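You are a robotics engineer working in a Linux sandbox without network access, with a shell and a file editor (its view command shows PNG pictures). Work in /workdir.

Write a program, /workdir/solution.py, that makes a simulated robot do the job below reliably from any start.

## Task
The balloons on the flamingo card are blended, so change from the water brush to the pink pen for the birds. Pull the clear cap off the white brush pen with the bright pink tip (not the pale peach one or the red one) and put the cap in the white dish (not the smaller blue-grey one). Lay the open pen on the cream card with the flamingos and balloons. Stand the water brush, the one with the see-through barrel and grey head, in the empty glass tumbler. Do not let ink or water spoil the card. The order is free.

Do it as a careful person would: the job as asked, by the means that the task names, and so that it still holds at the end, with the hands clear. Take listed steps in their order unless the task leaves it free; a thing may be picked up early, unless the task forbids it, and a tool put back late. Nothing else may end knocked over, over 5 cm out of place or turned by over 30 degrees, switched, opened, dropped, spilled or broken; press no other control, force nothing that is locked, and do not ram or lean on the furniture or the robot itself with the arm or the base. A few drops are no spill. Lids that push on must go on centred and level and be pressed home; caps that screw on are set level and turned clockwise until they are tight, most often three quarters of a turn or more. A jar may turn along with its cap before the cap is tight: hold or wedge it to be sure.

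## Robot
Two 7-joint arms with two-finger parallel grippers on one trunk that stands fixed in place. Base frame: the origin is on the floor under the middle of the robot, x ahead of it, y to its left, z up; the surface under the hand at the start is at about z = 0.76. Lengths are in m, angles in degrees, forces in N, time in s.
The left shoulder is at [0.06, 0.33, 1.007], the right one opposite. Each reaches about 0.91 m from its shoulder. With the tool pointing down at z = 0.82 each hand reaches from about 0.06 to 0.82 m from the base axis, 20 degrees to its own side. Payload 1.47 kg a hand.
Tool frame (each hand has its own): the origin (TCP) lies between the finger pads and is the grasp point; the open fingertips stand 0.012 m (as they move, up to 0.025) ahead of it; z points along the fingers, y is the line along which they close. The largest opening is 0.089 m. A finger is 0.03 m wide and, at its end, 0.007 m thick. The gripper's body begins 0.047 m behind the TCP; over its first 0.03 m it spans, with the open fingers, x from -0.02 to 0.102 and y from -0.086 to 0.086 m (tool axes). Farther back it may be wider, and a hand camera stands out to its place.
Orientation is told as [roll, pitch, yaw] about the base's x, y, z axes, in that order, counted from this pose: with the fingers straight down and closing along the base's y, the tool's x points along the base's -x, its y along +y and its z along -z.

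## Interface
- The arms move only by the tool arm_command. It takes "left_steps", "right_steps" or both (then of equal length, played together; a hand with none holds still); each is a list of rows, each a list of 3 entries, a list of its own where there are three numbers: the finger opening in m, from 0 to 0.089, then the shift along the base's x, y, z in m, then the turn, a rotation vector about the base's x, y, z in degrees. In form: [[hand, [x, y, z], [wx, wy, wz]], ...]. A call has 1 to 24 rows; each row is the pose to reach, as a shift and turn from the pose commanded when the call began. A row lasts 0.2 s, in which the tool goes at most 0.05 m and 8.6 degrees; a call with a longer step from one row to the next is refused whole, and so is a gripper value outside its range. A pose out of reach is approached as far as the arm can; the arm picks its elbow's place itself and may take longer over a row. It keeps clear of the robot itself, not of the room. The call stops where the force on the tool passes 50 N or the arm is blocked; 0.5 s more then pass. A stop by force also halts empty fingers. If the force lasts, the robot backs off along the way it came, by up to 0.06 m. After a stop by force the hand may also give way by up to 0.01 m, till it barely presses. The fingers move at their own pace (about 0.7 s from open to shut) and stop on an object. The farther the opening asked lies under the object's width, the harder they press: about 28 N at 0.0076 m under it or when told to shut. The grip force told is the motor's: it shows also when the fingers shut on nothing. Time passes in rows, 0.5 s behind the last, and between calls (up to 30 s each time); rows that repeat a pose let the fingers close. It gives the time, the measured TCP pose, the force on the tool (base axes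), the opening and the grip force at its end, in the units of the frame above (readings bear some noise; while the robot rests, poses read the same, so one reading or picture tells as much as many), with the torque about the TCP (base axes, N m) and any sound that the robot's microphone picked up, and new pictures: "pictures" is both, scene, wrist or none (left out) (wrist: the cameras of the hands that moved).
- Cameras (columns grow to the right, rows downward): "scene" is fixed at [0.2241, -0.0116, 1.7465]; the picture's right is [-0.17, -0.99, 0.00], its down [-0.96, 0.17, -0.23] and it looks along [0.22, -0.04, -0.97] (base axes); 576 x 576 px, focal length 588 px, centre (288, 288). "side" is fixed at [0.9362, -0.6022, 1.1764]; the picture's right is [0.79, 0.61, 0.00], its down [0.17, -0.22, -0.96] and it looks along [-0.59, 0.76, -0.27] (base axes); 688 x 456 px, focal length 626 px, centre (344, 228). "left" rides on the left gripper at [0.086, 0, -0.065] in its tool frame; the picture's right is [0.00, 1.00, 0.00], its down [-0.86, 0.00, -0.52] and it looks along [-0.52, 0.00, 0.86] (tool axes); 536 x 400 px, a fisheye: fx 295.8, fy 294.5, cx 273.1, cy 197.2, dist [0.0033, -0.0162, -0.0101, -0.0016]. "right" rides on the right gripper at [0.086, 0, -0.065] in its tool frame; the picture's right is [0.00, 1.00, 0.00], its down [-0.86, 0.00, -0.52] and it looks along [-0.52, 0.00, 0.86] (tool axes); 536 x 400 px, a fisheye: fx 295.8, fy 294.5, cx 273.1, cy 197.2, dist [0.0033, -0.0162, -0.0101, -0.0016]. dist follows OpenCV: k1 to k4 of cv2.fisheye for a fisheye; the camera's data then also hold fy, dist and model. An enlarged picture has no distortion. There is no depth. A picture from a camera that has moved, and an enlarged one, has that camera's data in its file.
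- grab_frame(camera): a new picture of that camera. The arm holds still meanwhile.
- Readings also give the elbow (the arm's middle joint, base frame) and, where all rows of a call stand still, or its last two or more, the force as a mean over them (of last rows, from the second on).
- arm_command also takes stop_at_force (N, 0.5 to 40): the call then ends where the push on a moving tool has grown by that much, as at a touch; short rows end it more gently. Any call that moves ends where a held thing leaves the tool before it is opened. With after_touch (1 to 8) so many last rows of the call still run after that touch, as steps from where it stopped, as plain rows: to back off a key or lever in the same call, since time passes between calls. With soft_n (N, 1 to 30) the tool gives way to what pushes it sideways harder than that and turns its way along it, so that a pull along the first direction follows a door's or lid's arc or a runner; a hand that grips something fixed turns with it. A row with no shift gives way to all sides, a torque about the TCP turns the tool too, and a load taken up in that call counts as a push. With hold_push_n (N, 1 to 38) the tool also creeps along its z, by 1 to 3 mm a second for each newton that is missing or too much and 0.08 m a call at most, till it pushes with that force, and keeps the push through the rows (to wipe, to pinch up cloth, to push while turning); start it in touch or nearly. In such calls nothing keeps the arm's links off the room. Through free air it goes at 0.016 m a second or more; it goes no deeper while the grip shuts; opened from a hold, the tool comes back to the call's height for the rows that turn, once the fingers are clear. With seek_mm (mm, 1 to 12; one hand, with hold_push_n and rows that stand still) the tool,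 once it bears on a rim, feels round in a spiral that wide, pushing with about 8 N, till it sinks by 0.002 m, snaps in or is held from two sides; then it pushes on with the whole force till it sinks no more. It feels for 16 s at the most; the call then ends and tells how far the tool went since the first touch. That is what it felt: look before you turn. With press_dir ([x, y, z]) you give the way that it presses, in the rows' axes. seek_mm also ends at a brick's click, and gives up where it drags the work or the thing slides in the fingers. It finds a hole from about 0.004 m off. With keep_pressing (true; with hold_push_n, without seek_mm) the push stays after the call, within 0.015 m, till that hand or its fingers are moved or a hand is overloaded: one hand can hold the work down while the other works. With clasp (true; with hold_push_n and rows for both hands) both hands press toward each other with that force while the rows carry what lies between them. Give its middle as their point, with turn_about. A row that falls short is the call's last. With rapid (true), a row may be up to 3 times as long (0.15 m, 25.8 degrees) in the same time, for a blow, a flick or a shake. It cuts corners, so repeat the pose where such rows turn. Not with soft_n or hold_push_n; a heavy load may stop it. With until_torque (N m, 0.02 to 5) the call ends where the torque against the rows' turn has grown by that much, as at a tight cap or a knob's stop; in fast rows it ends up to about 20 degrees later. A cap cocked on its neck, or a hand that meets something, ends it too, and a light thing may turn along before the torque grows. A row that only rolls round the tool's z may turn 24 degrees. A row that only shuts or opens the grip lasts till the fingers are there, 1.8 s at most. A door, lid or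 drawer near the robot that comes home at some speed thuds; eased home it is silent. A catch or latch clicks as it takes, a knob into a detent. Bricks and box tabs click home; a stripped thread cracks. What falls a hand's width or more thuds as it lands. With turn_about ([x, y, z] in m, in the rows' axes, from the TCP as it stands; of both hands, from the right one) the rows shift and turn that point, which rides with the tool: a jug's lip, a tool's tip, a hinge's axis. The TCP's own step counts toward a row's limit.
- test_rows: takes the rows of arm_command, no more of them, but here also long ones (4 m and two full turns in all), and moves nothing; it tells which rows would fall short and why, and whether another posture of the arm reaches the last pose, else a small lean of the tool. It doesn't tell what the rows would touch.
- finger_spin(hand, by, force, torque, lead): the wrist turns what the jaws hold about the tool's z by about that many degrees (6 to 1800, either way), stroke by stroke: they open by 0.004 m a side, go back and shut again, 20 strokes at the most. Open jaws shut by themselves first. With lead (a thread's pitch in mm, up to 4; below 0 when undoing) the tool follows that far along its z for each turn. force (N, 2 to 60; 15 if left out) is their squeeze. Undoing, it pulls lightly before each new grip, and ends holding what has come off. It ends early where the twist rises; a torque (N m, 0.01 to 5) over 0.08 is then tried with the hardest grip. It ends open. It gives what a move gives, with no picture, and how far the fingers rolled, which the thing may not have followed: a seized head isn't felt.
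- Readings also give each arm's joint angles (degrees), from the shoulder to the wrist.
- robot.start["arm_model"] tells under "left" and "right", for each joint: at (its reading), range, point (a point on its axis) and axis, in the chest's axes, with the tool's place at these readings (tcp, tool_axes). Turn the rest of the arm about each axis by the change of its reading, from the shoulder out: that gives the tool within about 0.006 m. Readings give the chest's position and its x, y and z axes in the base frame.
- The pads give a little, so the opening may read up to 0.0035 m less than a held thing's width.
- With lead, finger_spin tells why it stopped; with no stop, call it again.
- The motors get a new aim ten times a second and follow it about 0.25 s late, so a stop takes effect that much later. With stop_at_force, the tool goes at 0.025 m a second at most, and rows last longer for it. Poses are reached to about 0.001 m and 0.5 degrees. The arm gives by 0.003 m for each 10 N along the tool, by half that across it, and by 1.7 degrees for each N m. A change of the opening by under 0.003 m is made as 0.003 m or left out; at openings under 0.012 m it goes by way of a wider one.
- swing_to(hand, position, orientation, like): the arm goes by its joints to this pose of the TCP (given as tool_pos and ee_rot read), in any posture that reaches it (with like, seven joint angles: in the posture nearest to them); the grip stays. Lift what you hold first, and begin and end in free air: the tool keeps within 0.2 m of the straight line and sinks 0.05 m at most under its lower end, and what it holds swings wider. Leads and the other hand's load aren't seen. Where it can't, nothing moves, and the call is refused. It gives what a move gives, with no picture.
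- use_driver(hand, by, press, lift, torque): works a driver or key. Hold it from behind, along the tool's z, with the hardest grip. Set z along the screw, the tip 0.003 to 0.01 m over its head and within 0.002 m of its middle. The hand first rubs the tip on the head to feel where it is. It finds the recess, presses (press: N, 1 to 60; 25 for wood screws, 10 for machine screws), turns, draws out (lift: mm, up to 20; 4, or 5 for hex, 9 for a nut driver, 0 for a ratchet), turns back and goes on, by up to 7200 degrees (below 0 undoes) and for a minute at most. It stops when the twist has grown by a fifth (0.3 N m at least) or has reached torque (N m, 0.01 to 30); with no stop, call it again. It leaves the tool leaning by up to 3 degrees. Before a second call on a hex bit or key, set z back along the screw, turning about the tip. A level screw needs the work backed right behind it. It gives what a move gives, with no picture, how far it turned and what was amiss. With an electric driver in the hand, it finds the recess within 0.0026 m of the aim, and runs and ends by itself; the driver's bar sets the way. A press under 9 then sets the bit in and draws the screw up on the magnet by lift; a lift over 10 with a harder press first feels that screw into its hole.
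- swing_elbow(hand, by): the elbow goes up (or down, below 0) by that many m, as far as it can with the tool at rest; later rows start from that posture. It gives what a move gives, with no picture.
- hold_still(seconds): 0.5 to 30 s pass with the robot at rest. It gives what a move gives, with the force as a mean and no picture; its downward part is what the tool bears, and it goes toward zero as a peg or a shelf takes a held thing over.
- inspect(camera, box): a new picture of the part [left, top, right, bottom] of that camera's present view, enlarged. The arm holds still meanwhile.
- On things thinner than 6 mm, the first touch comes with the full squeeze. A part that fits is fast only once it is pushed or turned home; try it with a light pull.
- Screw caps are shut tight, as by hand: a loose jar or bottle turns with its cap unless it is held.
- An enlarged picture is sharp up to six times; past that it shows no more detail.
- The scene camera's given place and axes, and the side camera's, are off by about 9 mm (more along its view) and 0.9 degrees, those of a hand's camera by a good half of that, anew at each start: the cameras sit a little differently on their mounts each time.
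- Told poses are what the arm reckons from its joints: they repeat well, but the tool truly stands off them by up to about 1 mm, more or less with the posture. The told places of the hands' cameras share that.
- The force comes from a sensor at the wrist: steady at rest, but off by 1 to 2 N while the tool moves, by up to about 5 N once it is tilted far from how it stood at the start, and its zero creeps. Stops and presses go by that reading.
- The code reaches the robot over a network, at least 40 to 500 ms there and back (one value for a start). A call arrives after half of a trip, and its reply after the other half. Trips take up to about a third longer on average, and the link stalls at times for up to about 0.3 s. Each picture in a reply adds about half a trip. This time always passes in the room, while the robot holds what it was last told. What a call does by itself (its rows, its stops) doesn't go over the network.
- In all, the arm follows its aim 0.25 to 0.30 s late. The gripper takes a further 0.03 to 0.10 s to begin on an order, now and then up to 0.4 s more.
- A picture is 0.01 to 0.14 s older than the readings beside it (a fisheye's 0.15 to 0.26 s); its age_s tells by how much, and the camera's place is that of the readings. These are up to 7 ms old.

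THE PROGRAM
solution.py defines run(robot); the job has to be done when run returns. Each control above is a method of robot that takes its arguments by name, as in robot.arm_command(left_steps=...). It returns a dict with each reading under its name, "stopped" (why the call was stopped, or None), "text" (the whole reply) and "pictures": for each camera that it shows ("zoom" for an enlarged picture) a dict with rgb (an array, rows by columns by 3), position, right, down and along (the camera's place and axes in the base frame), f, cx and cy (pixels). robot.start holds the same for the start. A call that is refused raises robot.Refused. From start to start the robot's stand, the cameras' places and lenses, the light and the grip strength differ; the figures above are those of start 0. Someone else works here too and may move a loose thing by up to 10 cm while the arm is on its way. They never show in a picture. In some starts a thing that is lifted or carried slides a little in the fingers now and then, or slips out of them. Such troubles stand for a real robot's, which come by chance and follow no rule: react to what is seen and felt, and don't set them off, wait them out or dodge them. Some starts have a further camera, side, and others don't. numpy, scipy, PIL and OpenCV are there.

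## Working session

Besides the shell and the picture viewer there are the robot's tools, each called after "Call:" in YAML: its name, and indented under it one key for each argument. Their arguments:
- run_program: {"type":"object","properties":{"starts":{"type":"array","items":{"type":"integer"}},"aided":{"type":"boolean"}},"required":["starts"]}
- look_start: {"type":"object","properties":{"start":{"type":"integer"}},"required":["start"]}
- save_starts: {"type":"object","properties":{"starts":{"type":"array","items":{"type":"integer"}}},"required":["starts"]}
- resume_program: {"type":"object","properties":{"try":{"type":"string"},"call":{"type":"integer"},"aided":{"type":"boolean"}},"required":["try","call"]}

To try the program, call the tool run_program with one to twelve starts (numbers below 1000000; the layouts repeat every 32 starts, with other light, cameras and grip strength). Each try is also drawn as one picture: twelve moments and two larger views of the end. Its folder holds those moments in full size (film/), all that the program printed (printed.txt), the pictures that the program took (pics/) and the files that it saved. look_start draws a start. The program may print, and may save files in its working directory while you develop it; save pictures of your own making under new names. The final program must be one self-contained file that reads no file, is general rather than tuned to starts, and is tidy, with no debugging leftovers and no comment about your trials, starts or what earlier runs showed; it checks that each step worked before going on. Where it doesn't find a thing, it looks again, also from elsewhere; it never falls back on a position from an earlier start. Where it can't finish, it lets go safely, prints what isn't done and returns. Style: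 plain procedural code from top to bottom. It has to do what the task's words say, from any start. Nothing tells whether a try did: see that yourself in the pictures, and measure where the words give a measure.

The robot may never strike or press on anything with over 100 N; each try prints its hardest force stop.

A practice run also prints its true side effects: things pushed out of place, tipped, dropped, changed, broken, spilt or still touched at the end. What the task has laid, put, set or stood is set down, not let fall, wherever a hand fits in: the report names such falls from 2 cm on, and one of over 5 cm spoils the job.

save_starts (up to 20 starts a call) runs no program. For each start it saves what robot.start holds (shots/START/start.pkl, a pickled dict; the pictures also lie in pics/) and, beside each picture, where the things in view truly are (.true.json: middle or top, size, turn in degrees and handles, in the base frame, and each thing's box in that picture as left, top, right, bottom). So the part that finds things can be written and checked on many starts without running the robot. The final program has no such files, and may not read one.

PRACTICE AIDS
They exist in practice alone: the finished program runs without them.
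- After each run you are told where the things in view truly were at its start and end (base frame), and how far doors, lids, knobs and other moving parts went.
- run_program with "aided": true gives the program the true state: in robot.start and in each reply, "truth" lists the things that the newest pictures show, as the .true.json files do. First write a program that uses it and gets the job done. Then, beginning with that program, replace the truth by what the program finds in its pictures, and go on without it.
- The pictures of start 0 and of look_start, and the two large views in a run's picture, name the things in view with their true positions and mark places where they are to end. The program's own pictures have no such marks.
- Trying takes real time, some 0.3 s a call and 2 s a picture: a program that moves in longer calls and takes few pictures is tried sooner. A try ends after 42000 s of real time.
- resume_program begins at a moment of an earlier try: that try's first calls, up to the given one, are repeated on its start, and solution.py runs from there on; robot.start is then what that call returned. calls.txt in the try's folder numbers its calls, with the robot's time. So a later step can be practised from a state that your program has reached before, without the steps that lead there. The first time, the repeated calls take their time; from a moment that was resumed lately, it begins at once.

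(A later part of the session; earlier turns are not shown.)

Call:
run_program:
  starts: [212,213,214,215,216,217,218,219,220,221,222,223]

```text
start 212: the program ran to its end; ended at 202 s after 98 calls; force stops 0; side effects: none; picture: runs/052_start212/film.png
truly, at the start (base frame, m): foxglove brush pen middle [0.434, 0.044, 0.765], turned -90.0 degrees; flamingo card middle [0.769, 0.002, 0.765], its own corners [[0.707, 0.035, 0.765], [0.718, -0.047, 0.765], [0.83, -0.031, 0.765], [0.819, 0.05, 0.765]], 100% lying open; water brush middle [0.665, -0.105, 0.813], turned -90.0 degrees; tumbler middle [0.525, -0.19, 0.806], turned -90.0 degrees; pen cap middle [0.38, 0.055, 0.766], turned -90.0 degrees; brush head middle [0.665, -0.105, 0.881], turned -90.0 degrees; bead dish middle [0.525, 0.21, 0.776], turned -90.0 degrees; blank white card middle [0.667, -0.266, 0.765], its own corners [[0.625, -0.322, 0.765], [0.707, -0.323, 0.765], [0.709, -0.21, 0.765], [0.627, -0.209, 0.765]], 100% lying open
truly, at the end (base frame, m): foxglove brush pen middle [0.769, 0.005, 0.77], turned 99.0 degrees; flamingo card middle [0.769, 0.002, 0.765], its own corners [[0.707, 0.035, 0.765], [0.718, -0.047, 0.765], [0.831, -0.032, 0.765], [0.82, 0.05, 0.765]], 100% lying open; water brush middle [0.523, -0.19, 0.82], turned -93.0 degrees; tumbler middle [0.525, -0.19, 0.806], turned -90.0 degrees; gift box lid middle [0.685, 0.43, 0.788], turned -94.0 degrees; sponge middle [0.68, -0.425, 0.776]; gift box middle [0.685, 0.43, 0.776], turned -94.0 degrees; brush head middle [0.523, -0.19, 0.888], turned -93.0 degrees; bead dish middle [0.525, 0.21, 0.776], turned -90.0 degrees; pen cap middle [0.524, 0.208, 0.772], turned 140.0 degrees

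start 213: the program ran to its end; ended at 203 s after 98 calls; force stops 0; side effects: none; picture: runs/052_start213/film.png
truly, at the start (base frame, m): foxglove brush pen middle [0.384, 0.044, 0.765], turned -90.0 degrees; flamingo card middle [0.719, 0.002, 0.765], its own corners [[0.657, 0.035, 0.765], [0.668, -0.047, 0.765], [0.78, -0.031, 0.765], [0.769, 0.05, 0.765]], 100% lying open; water brush middle [0.615, -0.105, 0.813], turned -90.0 degrees; tumbler middle [0.475, -0.19, 0.806], turned -90.0 degrees; pen cap middle [0.33, 0.055, 0.766], turned -90.0 degrees; bead dish middle [0.475, 0.21, 0.776], turned -90.0 degrees; brush head middle [0.615, -0.105, 0.881], turned -90.0 degrees; pen cap middle [0.636, 0.146, 0.771], turned -105.0 degrees; pen cap middle [0.646, 0.1, 0.771], turned -103.0 degrees; pen cap middle [0.653, 0.154, 0.771], turned 72.0 degrees; harbour brush pen middle [0.689, 0.13, 0.77], turned -105.0 degrees; melon brush pen middle [0.699, 0.086, 0.77], turned -103.0 degrees
truly, at the end (base frame, m): foxglove brush pen middle [0.718, 0.002, 0.77], turned -161.0 degrees; flamingo card middle [0.719, 0.002, 0.765], its own corners [[0.657, 0.035, 0.765], [0.668, -0.046, 0.765], [0.781, -0.031, 0.765], [0.769, 0.05, 0.765]], 100% lying open; water brush middle [0.474, -0.19, 0.82], turned -90.0 degrees; tumbler middle [0.475, -0.19, 0.806], turned -90.0 degrees; gift box lid middle [0.635, 0.43, 0.788], turned -94.0 degrees; sponge middle [0.63, -0.425, 0.776]; gift box middle [0.635, 0.43, 0.776], turned -94.0 degrees; brush head middle [0.474, -0.19, 0.888], turned -90.0 degrees; embossing folder middle [0.771, -0.7, 0.813], turned to -0.0 degrees (shut 0.0, open 104.0); press bed middle [0.775, -0.7, 0.807],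 slid to 0.0 (shut 0.0, open 0.235); blue card middle [0.635, 0.285, 0.76], its own corners [[0.576, 0.322, 0.76], [0.581, 0.24, 0.76], [0.694, 0.248, 0.76], [0.689, 0.33, 0.76]], 100% lying open; blank white card middle [0.617, -0.266, 0.765], its own corners [[0.575, -0.322, 0.765], [0.657, -0.323, 0.765], [0.659, -0.21, 0.765], [0.577, -0.209, 0.765]], 100% lying open; bead dish middle [0.475, 0.21, 0.776], turned -90.0 degrees; pen cap middle [0.472, 0.208, 0.772], turned 144.0 degrees; ink mixing dish middle [0.755, -0.385, 0.773], turned -90.0 degrees
truly, parts that move: embossing folder turns from 0 (shut) to 104 (open) degrees: -0 at the start, -0 to -0 on the way, -0 at the end; press bed slides from 0 (shut) to 235 (open) mm: 0 at the start, 0 to 0 on the way, 0 at the end

start 214: the program ran to its end; ended at 204 s after 98 calls; force stops 0; side effects: none; picture: runs/052_start214/film.png
truly, at the start (base frame, m): foxglove brush pen middle [0.434, 0.144, 0.765], turned -90.0 degrees; flamingo card middle [0.769, 0.102, 0.765], its own corners [[0.707, 0.135, 0.765], [0.718, 0.053, 0.765], [0.83, 0.069, 0.765], [0.819, 0.15, 0.765]], 100% lying open; water brush middle [0.665, -0.005, 0.813], turned -90.0 degrees; tumbler middle [0.525, -0.09, 0.806], turned -90.0 degrees; pen cap middle [0.38, 0.155, 0.766], turned -90.0 degrees; brush head middle [0.665, -0.005, 0.881], turned -90.0 degrees; blank white card middle [0.667, -0.166, 0.765], its own corners [[0.625, -0.222, 0.765], [0.707, -0.223, 0.765], [0.709, -0.11, 0.765], [0.627, -0.109, 0.765]], 100% lying open; bead dish middle [0.525, 0.31, 0.776], turned -90.0 degrees
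truly, at the end (base frame, m): foxglove brush pen middle [0.773, 0.101, 0.77], turned -157.0 degrees; flamingo card middle [0.769, 0.102, 0.765], its own corners [[0.707, 0.135, 0.765], [0.718, 0.054, 0.765], [0.83, 0.069, 0.765], [0.819, 0.15, 0.765]], 100% lying open; water brush middle [0.524, -0.091, 0.82], turned -90.0 degrees; tumbler middle [0.525, -0.09, 0.806], turned -90.0 degrees; gift box lid middle [0.685, 0.53, 0.788], turned -94.0 degrees; gift box middle [0.685, 0.53, 0.776], turned -94.0 degrees; bead dish middle [0.525, 0.31, 0.776], turned -90.0 degrees; pen cap middle [0.523, 0.308, 0.772], turned 145.0 degrees; blue card middle [0.685, 0.385, 0.76], its own corners [[0.626, 0.422, 0.76], [0.631, 0.34, 0.76], [0.744, 0.348, 0.76], [0.739, 0.43, 0.76]], 100% lying open; sponge middle [0.68, -0.325, 0.776]; embossing folder middle [0.821, -0.6, 0.813], turned to -0.0 degrees (shut 0.0, open 104.0); press bed middle [0.825, -0.6, 0.807], slid to 0.0 (shut 0.0, open 0.235)
truly, parts that move: embossing folder turns from 0 (shut) to 104 (open) degrees: -0 at the start, -0 to -0 on the way, -0 at the end; press bed slides from 0 (shut) to 235 (open) mm: 0 at the start, 0 to 0 on the way, 0 at the end

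start 215: the program ran to its end; ended at 199 s after 98 calls; force stops 0; side effects: none; picture: runs/052_start215/film.png
truly, at the start (base frame, m): foxglove brush pen middle [0.434, 0.094, 0.765], turned -90.0 degrees; flamingo card middle [0.769, 0.052, 0.765], its own corners [[0.707, 0.085, 0.765], [0.718, 0.003, 0.765], [0.83, 0.019, 0.765], [0.819, 0.1, 0.765]], 100% lying open; water brush middle [0.665, -0.055, 0.813], turned -90.0 degrees; tumbler middle [0.525, -0.14, 0.806], turned -90.0 degrees; brush head middle [0.665, -0.055, 0.881], turned -90.0 degrees; pen cap middle [0.38, 0.105, 0.766], turned -90.0 degrees; blank white card middle [0.667, -0.216, 0.765], its own corners [[0.625, -0.272, 0.765], [0.707, -0.273, 0.765], [0.709, -0.16, 0.765], [0.627, -0.159, 0.765]], 100% lying open; sponge middle [0.68, -0.375, 0.776]; bead dish middle [0.525, 0.26, 0.776], turned -90.0 degrees
truly, at the end (base frame, m): foxglove brush pen middle [0.768, 0.053, 0.77], turned 178.0 degrees; flamingo card middle [0.769, 0.052, 0.765], its own corners [[0.707, 0.085, 0.765], [0.718, 0.003, 0.765], [0.83, 0.019, 0.765], [0.819, 0.1, 0.765]], 100% lying open; water brush middle [0.524, -0.14, 0.82], turned -90.0 degrees; tumbler middle [0.525, -0.14, 0.806], turned -90.0 degrees; gift box lid middle [0.685, 0.48, 0.788], turned -94.0 degrees; gift box middle [0.685, 0.48, 0.776], turned -94.0 degrees; sponge middle [0.68, -0.375, 0.776]; bead dish middle [0.525, 0.26, 0.776], turned -90.0 degrees; pen cap middle [0.523, 0.257, 0.772], turned 144.0 degrees; blue card middle [0.685, 0.335, 0.76], its own corners [[0.626, 0.372, 0.76], [0.631, 0.29, 0.76], [0.744, 0.298, 0.76], [0.739, 0.38, 0.76]], 100% lying open; brush head middle [0.524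, -0.14, 0.888], turned -90.0 degrees

start 216: the program ran to its end; ended at 189 s after 98 calls; force stops 0; side effects: none; picture: runs/052_start216/film.png
truly, at the start (base frame, m): foxglove brush pen middle [0.384, 0.044, 0.765], turned -90.0 degrees; flamingo card middle [0.719, 0.002, 0.765], its own corners [[0.657, 0.035, 0.765], [0.668, -0.047, 0.765], [0.78, -0.031, 0.765], [0.769, 0.05, 0.765]], 100% lying open; water brush middle [0.615, -0.105, 0.813], turned -90.0 degrees; tumbler middle [0.475, -0.19, 0.806], turned -90.0 degrees; brush head middle [0.615, -0.105, 0.881], turned -90.0 degrees; pen cap middle [0.33, 0.055, 0.766], turned -90.0 degrees; bead dish middle [0.475, 0.21, 0.776], turned -90.0 degrees; blank white card middle [0.617, -0.266, 0.765], its own corners [[0.575, -0.322, 0.765], [0.657, -0.323, 0.765], [0.659, -0.21, 0.765], [0.577, -0.209, 0.765]], 100% lying open; sponge middle [0.63, -0.425, 0.776]; pen cap middle [0.636, 0.146, 0.771], turned -105.0 degrees; pen cap middle [0.646, 0.1, 0.771], turned -103.0 degrees; pen cap middle [0.653, 0.154, 0.771], turned 72.0 degrees
truly, at the end (base frame, m): foxglove brush pen middle [0.72, 0.001, 0.77], turned 176.0 degrees; flamingo card middle [0.719, 0.002, 0.765], its own corners [[0.657, 0.035, 0.765], [0.668, -0.047, 0.765], [0.781, -0.031, 0.765], [0.769, 0.05, 0.765]], 100% lying open; water brush middle [0.473, -0.189, 0.82], turned -90.0 degrees; tumbler middle [0.475, -0.19, 0.806], turned -90.0 degrees; gift box lid middle [0.635, 0.43, 0.788], turned -94.0 degrees; sponge middle [0.63, -0.425, 0.776]; gift box middle [0.635, 0.43, 0.776], turned -94.0 degrees; brush head middle [0.473, -0.189, 0.888], turned -90.0 degrees; embossing folder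 middle [0.771, -0.7, 0.813], turned to -0.0 degrees (shut 0.0, open 104.0); press bed middle [0.775, -0.7, 0.807], slid to 0.0 (shut 0.0, open 0.235); blue card middle [0.635, 0.285, 0.76], its own corners [[0.576, 0.322, 0.76], [0.581, 0.24, 0.76], [0.694, 0.248, 0.76], [0.689, 0.33, 0.76]], 100% lying open; blank white card middle [0.617, -0.266, 0.765], its own corners [[0.575, -0.322, 0.765], [0.657, -0.323, 0.765], [0.659, -0.21, 0.765], [0.577, -0.209, 0.765]], 100% lying open; bead dish middle [0.475, 0.21, 0.776], turned -90.0 degrees; pen cap middle [0.473, 0.209, 0.772], turned 144.0 degrees; ink mixing dish middle [0.755, -0.385, 0.773], turned -90.0 degrees
truly, parts that move: embossing folder turns from 0 (shut) to 104 (open) degrees: -0 at the start, -0 to -0 on the way, -0 at the end; press bed slides from 0 (shut) to 235 (open) mm: 0 at the start, 0 to 0 on the way, 0 at the end

start 217: the program ran to its end; ended at 179 s after 98 calls; force stops 0; side effects: none; picture: runs/052_start217/film.png
truly, at the start (base frame, m): foxglove brush pen middle [0.434, 0.144, 0.765], turned -90.0 degrees; flamingo card middle [0.769, 0.102, 0.765], its own corners [[0.707, 0.135, 0.765], [0.718, 0.053, 0.765], [0.83, 0.069, 0.765], [0.819, 0.15, 0.765]], 100% lying open; water brush middle [0.665, -0.005, 0.813], turned -90.0 degrees; tumbler middle [0.525, -0.09, 0.806], turned -90.0 degrees; pen cap middle [0.38, 0.155, 0.766], turned -90.0 degrees; brush head middle [0.665, -0.005, 0.881], turned -90.0 degrees; blank white card middle [0.667, -0.166, 0.765], its own corners [[0.625, -0.222, 0.765], [0.707, -0.223, 0.765], [0.709, -0.11, 0.765], [0.627, -0.109, 0.765]], 100% lying open; bead dish middle [0.525, 0.31, 0.776], turned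 -90.0 degrees
truly, at the end (base frame, m): foxglove brush pen middle [0.772, 0.103, 0.77], turned -175.0 degrees; flamingo card middle [0.769, 0.102, 0.765], its own corners [[0.707, 0.135, 0.765], [0.718, 0.053, 0.765], [0.83, 0.069, 0.765], [0.819, 0.15, 0.765]], 100% lying open; water brush middle [0.525, -0.091, 0.82], turned -90.0 degrees; tumbler middle [0.525, -0.09, 0.806], turned -90.0 degrees; gift box lid middle [0.685, 0.53, 0.788], turned -94.0 degrees; gift box middle [0.685, 0.53, 0.776], turned -94.0 degrees; bead dish middle [0.525, 0.31, 0.776], turned -90.0 degrees; pen cap middle [0.524, 0.309, 0.772], turned 146.0 degrees; blue card middle [0.685, 0.385, 0.76], its own corners [[0.626, 0.422, 0.76], [0.631, 0.34, 0.76], [0.744, 0.348, 0.76], [0.739, 0.43, 0.76]], 100% lying open; sponge middle [0.68, -0.325, 0.776]; embossing folder middle [0.821, -0.6, 0.813], turned to -0.0 degrees (shut 0.0, open 104.0); press bed middle [0.825, -0.6, 0.807], slid to 0.0 (shut 0.0, open 0.235)
truly, parts that move: embossing folder turns from 0 (shut) to 104 (open) degrees: -0 at the start, -0 to -0 on the way, -0 at the end; press bed slides from 0 (shut) to 235 (open) mm: 0 at the start, 0 to 0 on the way, 0 at the end

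start 218: the program ran to its end; ended at 196 s after 98 calls; force stops 0; side effects: none; picture: runs/052_start218/film.png
truly, at the start (base frame, m): foxglove brush pen middle [0.434, 0.094, 0.765], turned -90.0 degrees; flamingo card middle [0.769, 0.052, 0.765], its own corners [[0.707, 0.085, 0.765], [0.718, 0.003, 0.765], [0.83, 0.019, 0.765], [0.819, 0.1, 0.765]], 100% lying open; water brush middle [0.665, -0.055, 0.813], turned -90.0 degrees; tumbler middle [0.525, -0.14, 0.806], turned -90.0 degrees; pen cap middle [0.38, 0.105, 0.766], turned -90.0 degrees; brush head middle [0.665, -0.055, 0.881], turned -90.0 degrees; bead dish middle [0.525, 0.26, 0.776], turned -90.0 degrees
truly, at the end (base frame, m): foxglove brush pen middle [0.767, 0.052, 0.77], turned 176.0 degrees; flamingo card middle [0.769, 0.052, 0.765], its own corners [[0.707, 0.085, 0.765], [0.718, 0.003, 0.765], [0.831, 0.019, 0.765], [0.819, 0.1, 0.765]], 100% lying open; water brush middle [0.523, -0.142, 0.82], turned -90.0 degrees; tumbler middle [0.525, -0.14, 0.806], turned -90.0 degrees; gift box lid middle [0.685, 0.48, 0.788], turned -94.0 degrees; gift box middle [0.685, 0.48, 0.776], turned -94.0 degrees; sponge middle [0.68, -0.375, 0.776]; bead dish middle [0.525, 0.26, 0.776], turned -90.0 degrees; pen cap middle [0.524, 0.259, 0.772], turned 144.0 degrees; blue card middle [0.685, 0.335, 0.76], its own corners [[0.626, 0.372, 0.76], [0.631, 0.29, 0.76], [0.744, 0.298, 0.76], [0.739, 0.38, 0.76]], 100% lying open; brush head middle [0.523, -0.142, 0.888], turned -90.0 degrees

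start 219: the program ran to its end; ended at 176 s after 98 calls; force stops 0; side effects: none; picture: runs/052_start219/film.png
truly, at the start (base frame, m): foxglove brush pen middle [0.434, 0.144, 0.765], turned -90.0 degrees; flamingo card middle [0.769, 0.102, 0.765], its own corners [[0.707, 0.135, 0.765], [0.718, 0.053, 0.765], [0.83, 0.069, 0.765], [0.819, 0.15, 0.765]], 100% lying open; water brush middle [0.665, -0.005, 0.813], turned -90.0 degrees; tumbler middle [0.525, -0.09, 0.806], turned -90.0 degrees; pen cap middle [0.38, 0.155, 0.766], turned -90.0 degrees; bead dish middle [0.525, 0.31, 0.776], turned -90.0 degrees; brush head middle [0.665, -0.005, 0.881], turned -90.0 degrees; pen cap middle [0.686, 0.246, 0.771], turned -105.0 degrees; pen cap middle [0.696, 0.2, 0.771], turned -103.0 degrees; pen cap middle [0.703, 0.254, 0.771], turned 72.0 degrees; harbour brush pen middle [0.739, 0.23, 0.77], turned -105.0 degrees; melon brush pen middle [0.749, 0.186, 0.77], turned -103.0 degrees; blank white card middle [0.667, -0.166, 0.765], its own corners [[0.625, -0.222, 0.765], [0.707, -0.223, 0.765], [0.709, -0.11, 0.765], [0.627, -0.109, 0.765]], 100% lying open
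truly, at the end (base frame, m): foxglove brush pen middle [0.768, 0.103, 0.77], turned 180.0 degrees; flamingo card middle [0.769, 0.102, 0.765], its own corners [[0.707, 0.135, 0.765], [0.718, 0.053, 0.765], [0.831, 0.069, 0.765], [0.819, 0.15, 0.765]], 100% lying open; water brush middle [0.525, -0.092, 0.82], turned -90.0 degrees; tumbler middle [0.525, -0.09, 0.806], turned -90.0 degrees; gift box lid middle [0.685, 0.53, 0.788], turned -94.0 degrees; gift box middle [0.685, 0.53, 0.776], turned -94.0 degrees; bead dish middle [0.525, 0.31, 0.776], turned -90.0 degrees; pen cap middle [0.524, 0.306, 0.772], turned 146.0 degrees; blue card middle [0.685, 0.385, 0.76], its own corners [[0.626, 0.422, 0.76], [0.631, 0.34, 0.76], [0.744, 0.348, 0.76], [0.739, 0.43, 0.76]], 100% lying open; sponge middle [0.68, -0.325, 0.776]; embossing folder middle [0.821, -0.6, 0.813], turned to -0.0 degrees (shut 0.0, open 104.0)
truly, parts that move: embossing folder turns from 0 (shut) to 104 (open) degrees: -0 at the start, -0 to -0 on the way, -0 at the end; press bed slides from 0 (shut) to 235 (open) mm: 0 at the start, 0 to 0 on the way, 0 at the end

start 220: the program ran to its end; ended at 201 s after 98 calls; force stops 0; side effects: none; picture: runs/052_start220/film.png
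truly, at the start (base frame, m): foxglove brush pen middle [0.434, 0.094, 0.765], turned -90.0 degrees; flamingo card middle [0.769, 0.052, 0.765], its own corners [[0.707, 0.085, 0.765], [0.718, 0.003, 0.765], [0.83, 0.019, 0.765], [0.819, 0.1, 0.765]], 100% lying open; water brush middle [0.665, -0.055, 0.813], turned -90.0 degrees; tumbler middle [0.525, -0.14, 0.806], turned -90.0 degrees; pen cap middle [0.38, 0.105, 0.766], turned -90.0 degrees; bead dish middle [0.525, 0.26, 0.776], turned -90.0 degrees; brush head middle [0.665, -0.055, 0.881], turned -90.0 degrees
truly, at the end (base frame, m): foxglove brush pen middle [0.77, 0.053, 0.77], turned -179.0 degrees; flamingo card middle [0.769, 0.052, 0.765], its own corners [[0.707, 0.085, 0.765], [0.718, 0.003, 0.765], [0.831, 0.019, 0.765], [0.819, 0.1, 0.765]], 100% lying open; water brush middle [0.523, -0.14, 0.82], turned -90.0 degrees; tumbler middle [0.525, -0.14, 0.806], turned -90.0 degrees; gift box lid middle [0.685, 0.48, 0.788], turned -94.0 degrees; gift box middle [0.685, 0.48, 0.776], turned -94.0 degrees; sponge middle [0.68, -0.375, 0.776]; bead dish middle [0.525, 0.26, 0.776], turned -90.0 degrees; pen cap middle [0.522, 0.258, 0.772], turned 144.0 degrees; blue card middle [0.685, 0.335, 0.76], its own corners [[0.626, 0.372, 0.76], [0.631, 0.29, 0.76], [0.744, 0.298, 0.76], [0.739, 0.38, 0.76]], 100% lying open; brush head middle [0.523, -0.14, 0.888], turned -90.0 degrees

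start 221: the program ran to its end; ended at 171 s after 98 calls; force stops 0; side effects: none; picture: runs/052_start221/film.png
truly, at the start (base frame, m): foxglove brush pen middle [0.434, 0.094, 0.765], turned -90.0 degrees; flamingo card middle [0.769, 0.052, 0.765], its own corners [[0.707, 0.085, 0.765], [0.718, 0.003, 0.765], [0.83, 0.019, 0.765], [0.819, 0.1, 0.765]], 100% lying open; water brush middle [0.665, -0.055, 0.813], turned -90.0 degrees; tumbler middle [0.525, -0.14, 0.806], turned -90.0 degrees; pen cap middle [0.38, 0.105, 0.766], turned -90.0 degrees; bead dish middle [0.525, 0.26, 0.776], turned -90.0 degrees; brush head middle [0.665, -0.055, 0.881], turned -90.0 degrees
truly, at the end (base frame, m): foxglove brush pen middle [0.768, 0.052, 0.77], turned -155.0 degrees; flamingo card middle [0.769, 0.052, 0.765], its own corners [[0.707, 0.085, 0.765], [0.718, 0.003, 0.765], [0.831, 0.019, 0.765], [0.819, 0.1, 0.765]], 100% lying open; water brush middle [0.524, -0.14, 0.82], turned -90.0 degrees; tumbler middle [0.525, -0.14, 0.806], turned -90.0 degrees; gift box lid middle [0.685, 0.48, 0.788], turned -94.0 degrees; gift box middle [0.685, 0.48, 0.776], turned -94.0 degrees; sponge middle [0.68, -0.375, 0.776]; bead dish middle [0.525, 0.26, 0.776], turned -90.0 degrees; pen cap middle [0.522, 0.257, 0.772], turned 143.0 degrees; blue card middle [0.685, 0.335, 0.76], its own corners [[0.626, 0.372, 0.76], [0.631, 0.29, 0.76], [0.744, 0.298, 0.76], [0.739, 0.38, 0.76]], 100% lying open; brush head middle [0.524, -0.14, 0.888], turned -90.0 degrees

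start 222: the program ran to its end; ended at 189 s after 98 calls; force stops 0; side effects: none; picture: runs/052_start222/film.png
truly, at the start (base frame, m): foxglove brush pen middle [0.434, 0.094, 0.765], turned -90.0 degrees; flamingo card middle [0.769, 0.052, 0.765], its own corners [[0.707, 0.085, 0.765], [0.718, 0.003, 0.765], [0.83, 0.019, 0.765], [0.819, 0.1, 0.765]], 100% lying open; water brush middle [0.665, -0.055, 0.813], turned -90.0 degrees; tumbler middle [0.525, -0.14, 0.806], turned -90.0 degrees; pen cap middle [0.38, 0.105, 0.766], turned -90.0 degrees; brush head middle [0.665, -0.055, 0.881], turned -90.0 degrees; bead dish middle [0.525, 0.26, 0.776], turned -90.0 degrees
truly, at the end (base frame, m): foxglove brush pen middle [0.766, 0.051, 0.77], turned -161.0 degrees; flamingo card middle [0.769, 0.052, 0.765], its own corners [[0.707, 0.085, 0.765], [0.718, 0.003, 0.765], [0.831, 0.019, 0.765], [0.819, 0.1, 0.765]], 100% lying open; water brush middle [0.523, -0.14, 0.82], turned -90.0 degrees; tumbler middle [0.525, -0.14, 0.806], turned -90.0 degrees; gift box lid middle [0.685, 0.48, 0.788], turned -94.0 degrees; gift box middle [0.685, 0.48, 0.776], turned -94.0 degrees; sponge middle [0.68, -0.375, 0.776]; bead dish middle [0.525, 0.26, 0.776], turned -90.0 degrees; pen cap middle [0.522, 0.258, 0.772], turned 144.0 degrees; blue card middle [0.685, 0.335, 0.76], its own corners [[0.626, 0.372, 0.76], [0.631, 0.29, 0.76], [0.744, 0.298, 0.76], [0.739, 0.38, 0.76]], 100% lying open; brush head middle [0.523, -0.14, 0.888], turned -90.0 degrees

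start 223: the program ran to its end; ended at 184 s after 98 calls; force stops 0; side effects: none; picture: runs/052_start223/film.png
truly, at the start (base frame, m): foxglove brush pen middle [0.434, 0.094, 0.765], turned -90.0 degrees; flamingo card middle [0.769, 0.052, 0.765], its own corners [[0.707, 0.085, 0.765], [0.718, 0.003, 0.765], [0.83, 0.019, 0.765], [0.819, 0.1, 0.765]], 100% lying open; water brush middle [0.665, -0.055, 0.813], turned -90.0 degrees; tumbler middle [0.525, -0.14, 0.806], turned -90.0 degrees; brush head middle [0.665, -0.055, 0.881], turned -90.0 degrees; blank white card middle [0.667, -0.216, 0.765], its own corners [[0.625, -0.272, 0.765], [0.707, -0.273, 0.765], [0.709, -0.16, 0.765], [0.627, -0.159, 0.765]], 100% lying open; pen cap middle [0.38, 0.105, 0.766], turned -90.0 degrees; sponge middle [0.68, -0.375, 0.776]; bead dish middle [0.525, 0.26, 0.776], turned -90.0 degrees
truly, at the end (base frame, m): foxglove brush pen middle [0.768, 0.053, 0.77], turned -146.0 degrees; flamingo card middle [0.769, 0.052, 0.765], its own corners [[0.707, 0.085, 0.765], [0.718, 0.003, 0.765], [0.83, 0.019, 0.765], [0.819, 0.1, 0.765]], 100% lying open; water brush middle [0.524, -0.14, 0.82], turned -90.0 degrees; tumbler middle [0.525, -0.14, 0.806], turned -90.0 degrees; gift box lid middle [0.685, 0.48, 0.788], turned -94.0 degrees; gift box middle [0.685, 0.48, 0.776], turned -94.0 degrees; sponge middle [0.68, -0.375, 0.776]; bead dish middle [0.525, 0.26, 0.776], turned -90.0 degrees; pen cap middle [0.523, 0.256, 0.772], turned 144.0 degrees; blue card middle [0.685, 0.335, 0.76], its own corners [[0.626, 0.372, 0.76], [0.631, 0.29, 0.76], [0.744, 0.298, 0.76], [0.739, 0.38, 0.76]], 100% lying open
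```

```bash
cd /workdir; cat runs/052_*/printed.txt | wc -c; cmp solution.py solution_v52.py && echo same; python3 - <<'EOF'
from PIL import Image, ImageDraw
import glob
im=Image.new("RGB",(3*520,4*240))
for i,d in enumerate(sorted(glob.glob("runs/052_*"))):
    L=sorted(glob.glob(d+"/pics/*_left.png")); R=sorted(glob.glob(d+"/pics/*_right.png"))
    x,y=520*(i%3),240*(i//3)
    im.paste(Image.open(L[-1]).crop((175,55,375,305)).resize((192,240)),(x,y))
    im.paste(Image.open(R[-1]).crop((180,50,370,320)).resize((168,240)),(x+192,y))
    im.paste(Image.open(R[6]).crop((170,40,380,360)).resize((156,240)),(x+360,y))
    ImageDraw.Draw(im).text((x+3,y+3),d[-3:],fill=(255,255,0))
im.save("view/final.png")
EOF
```

```text
0
same
```

View /workdir/view/final.png

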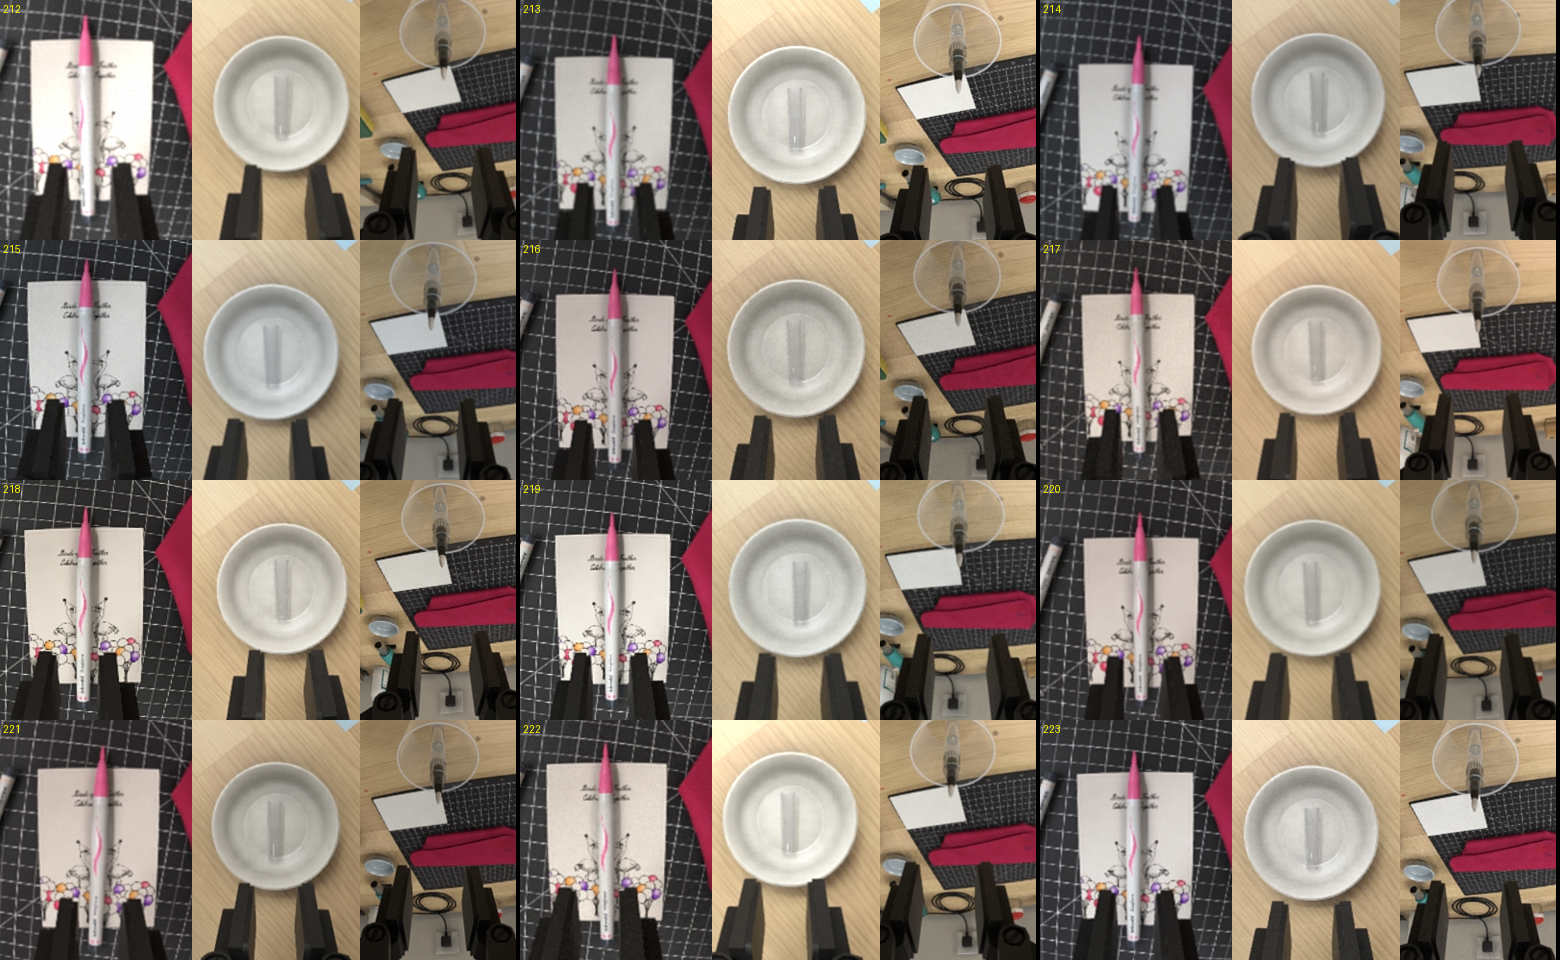

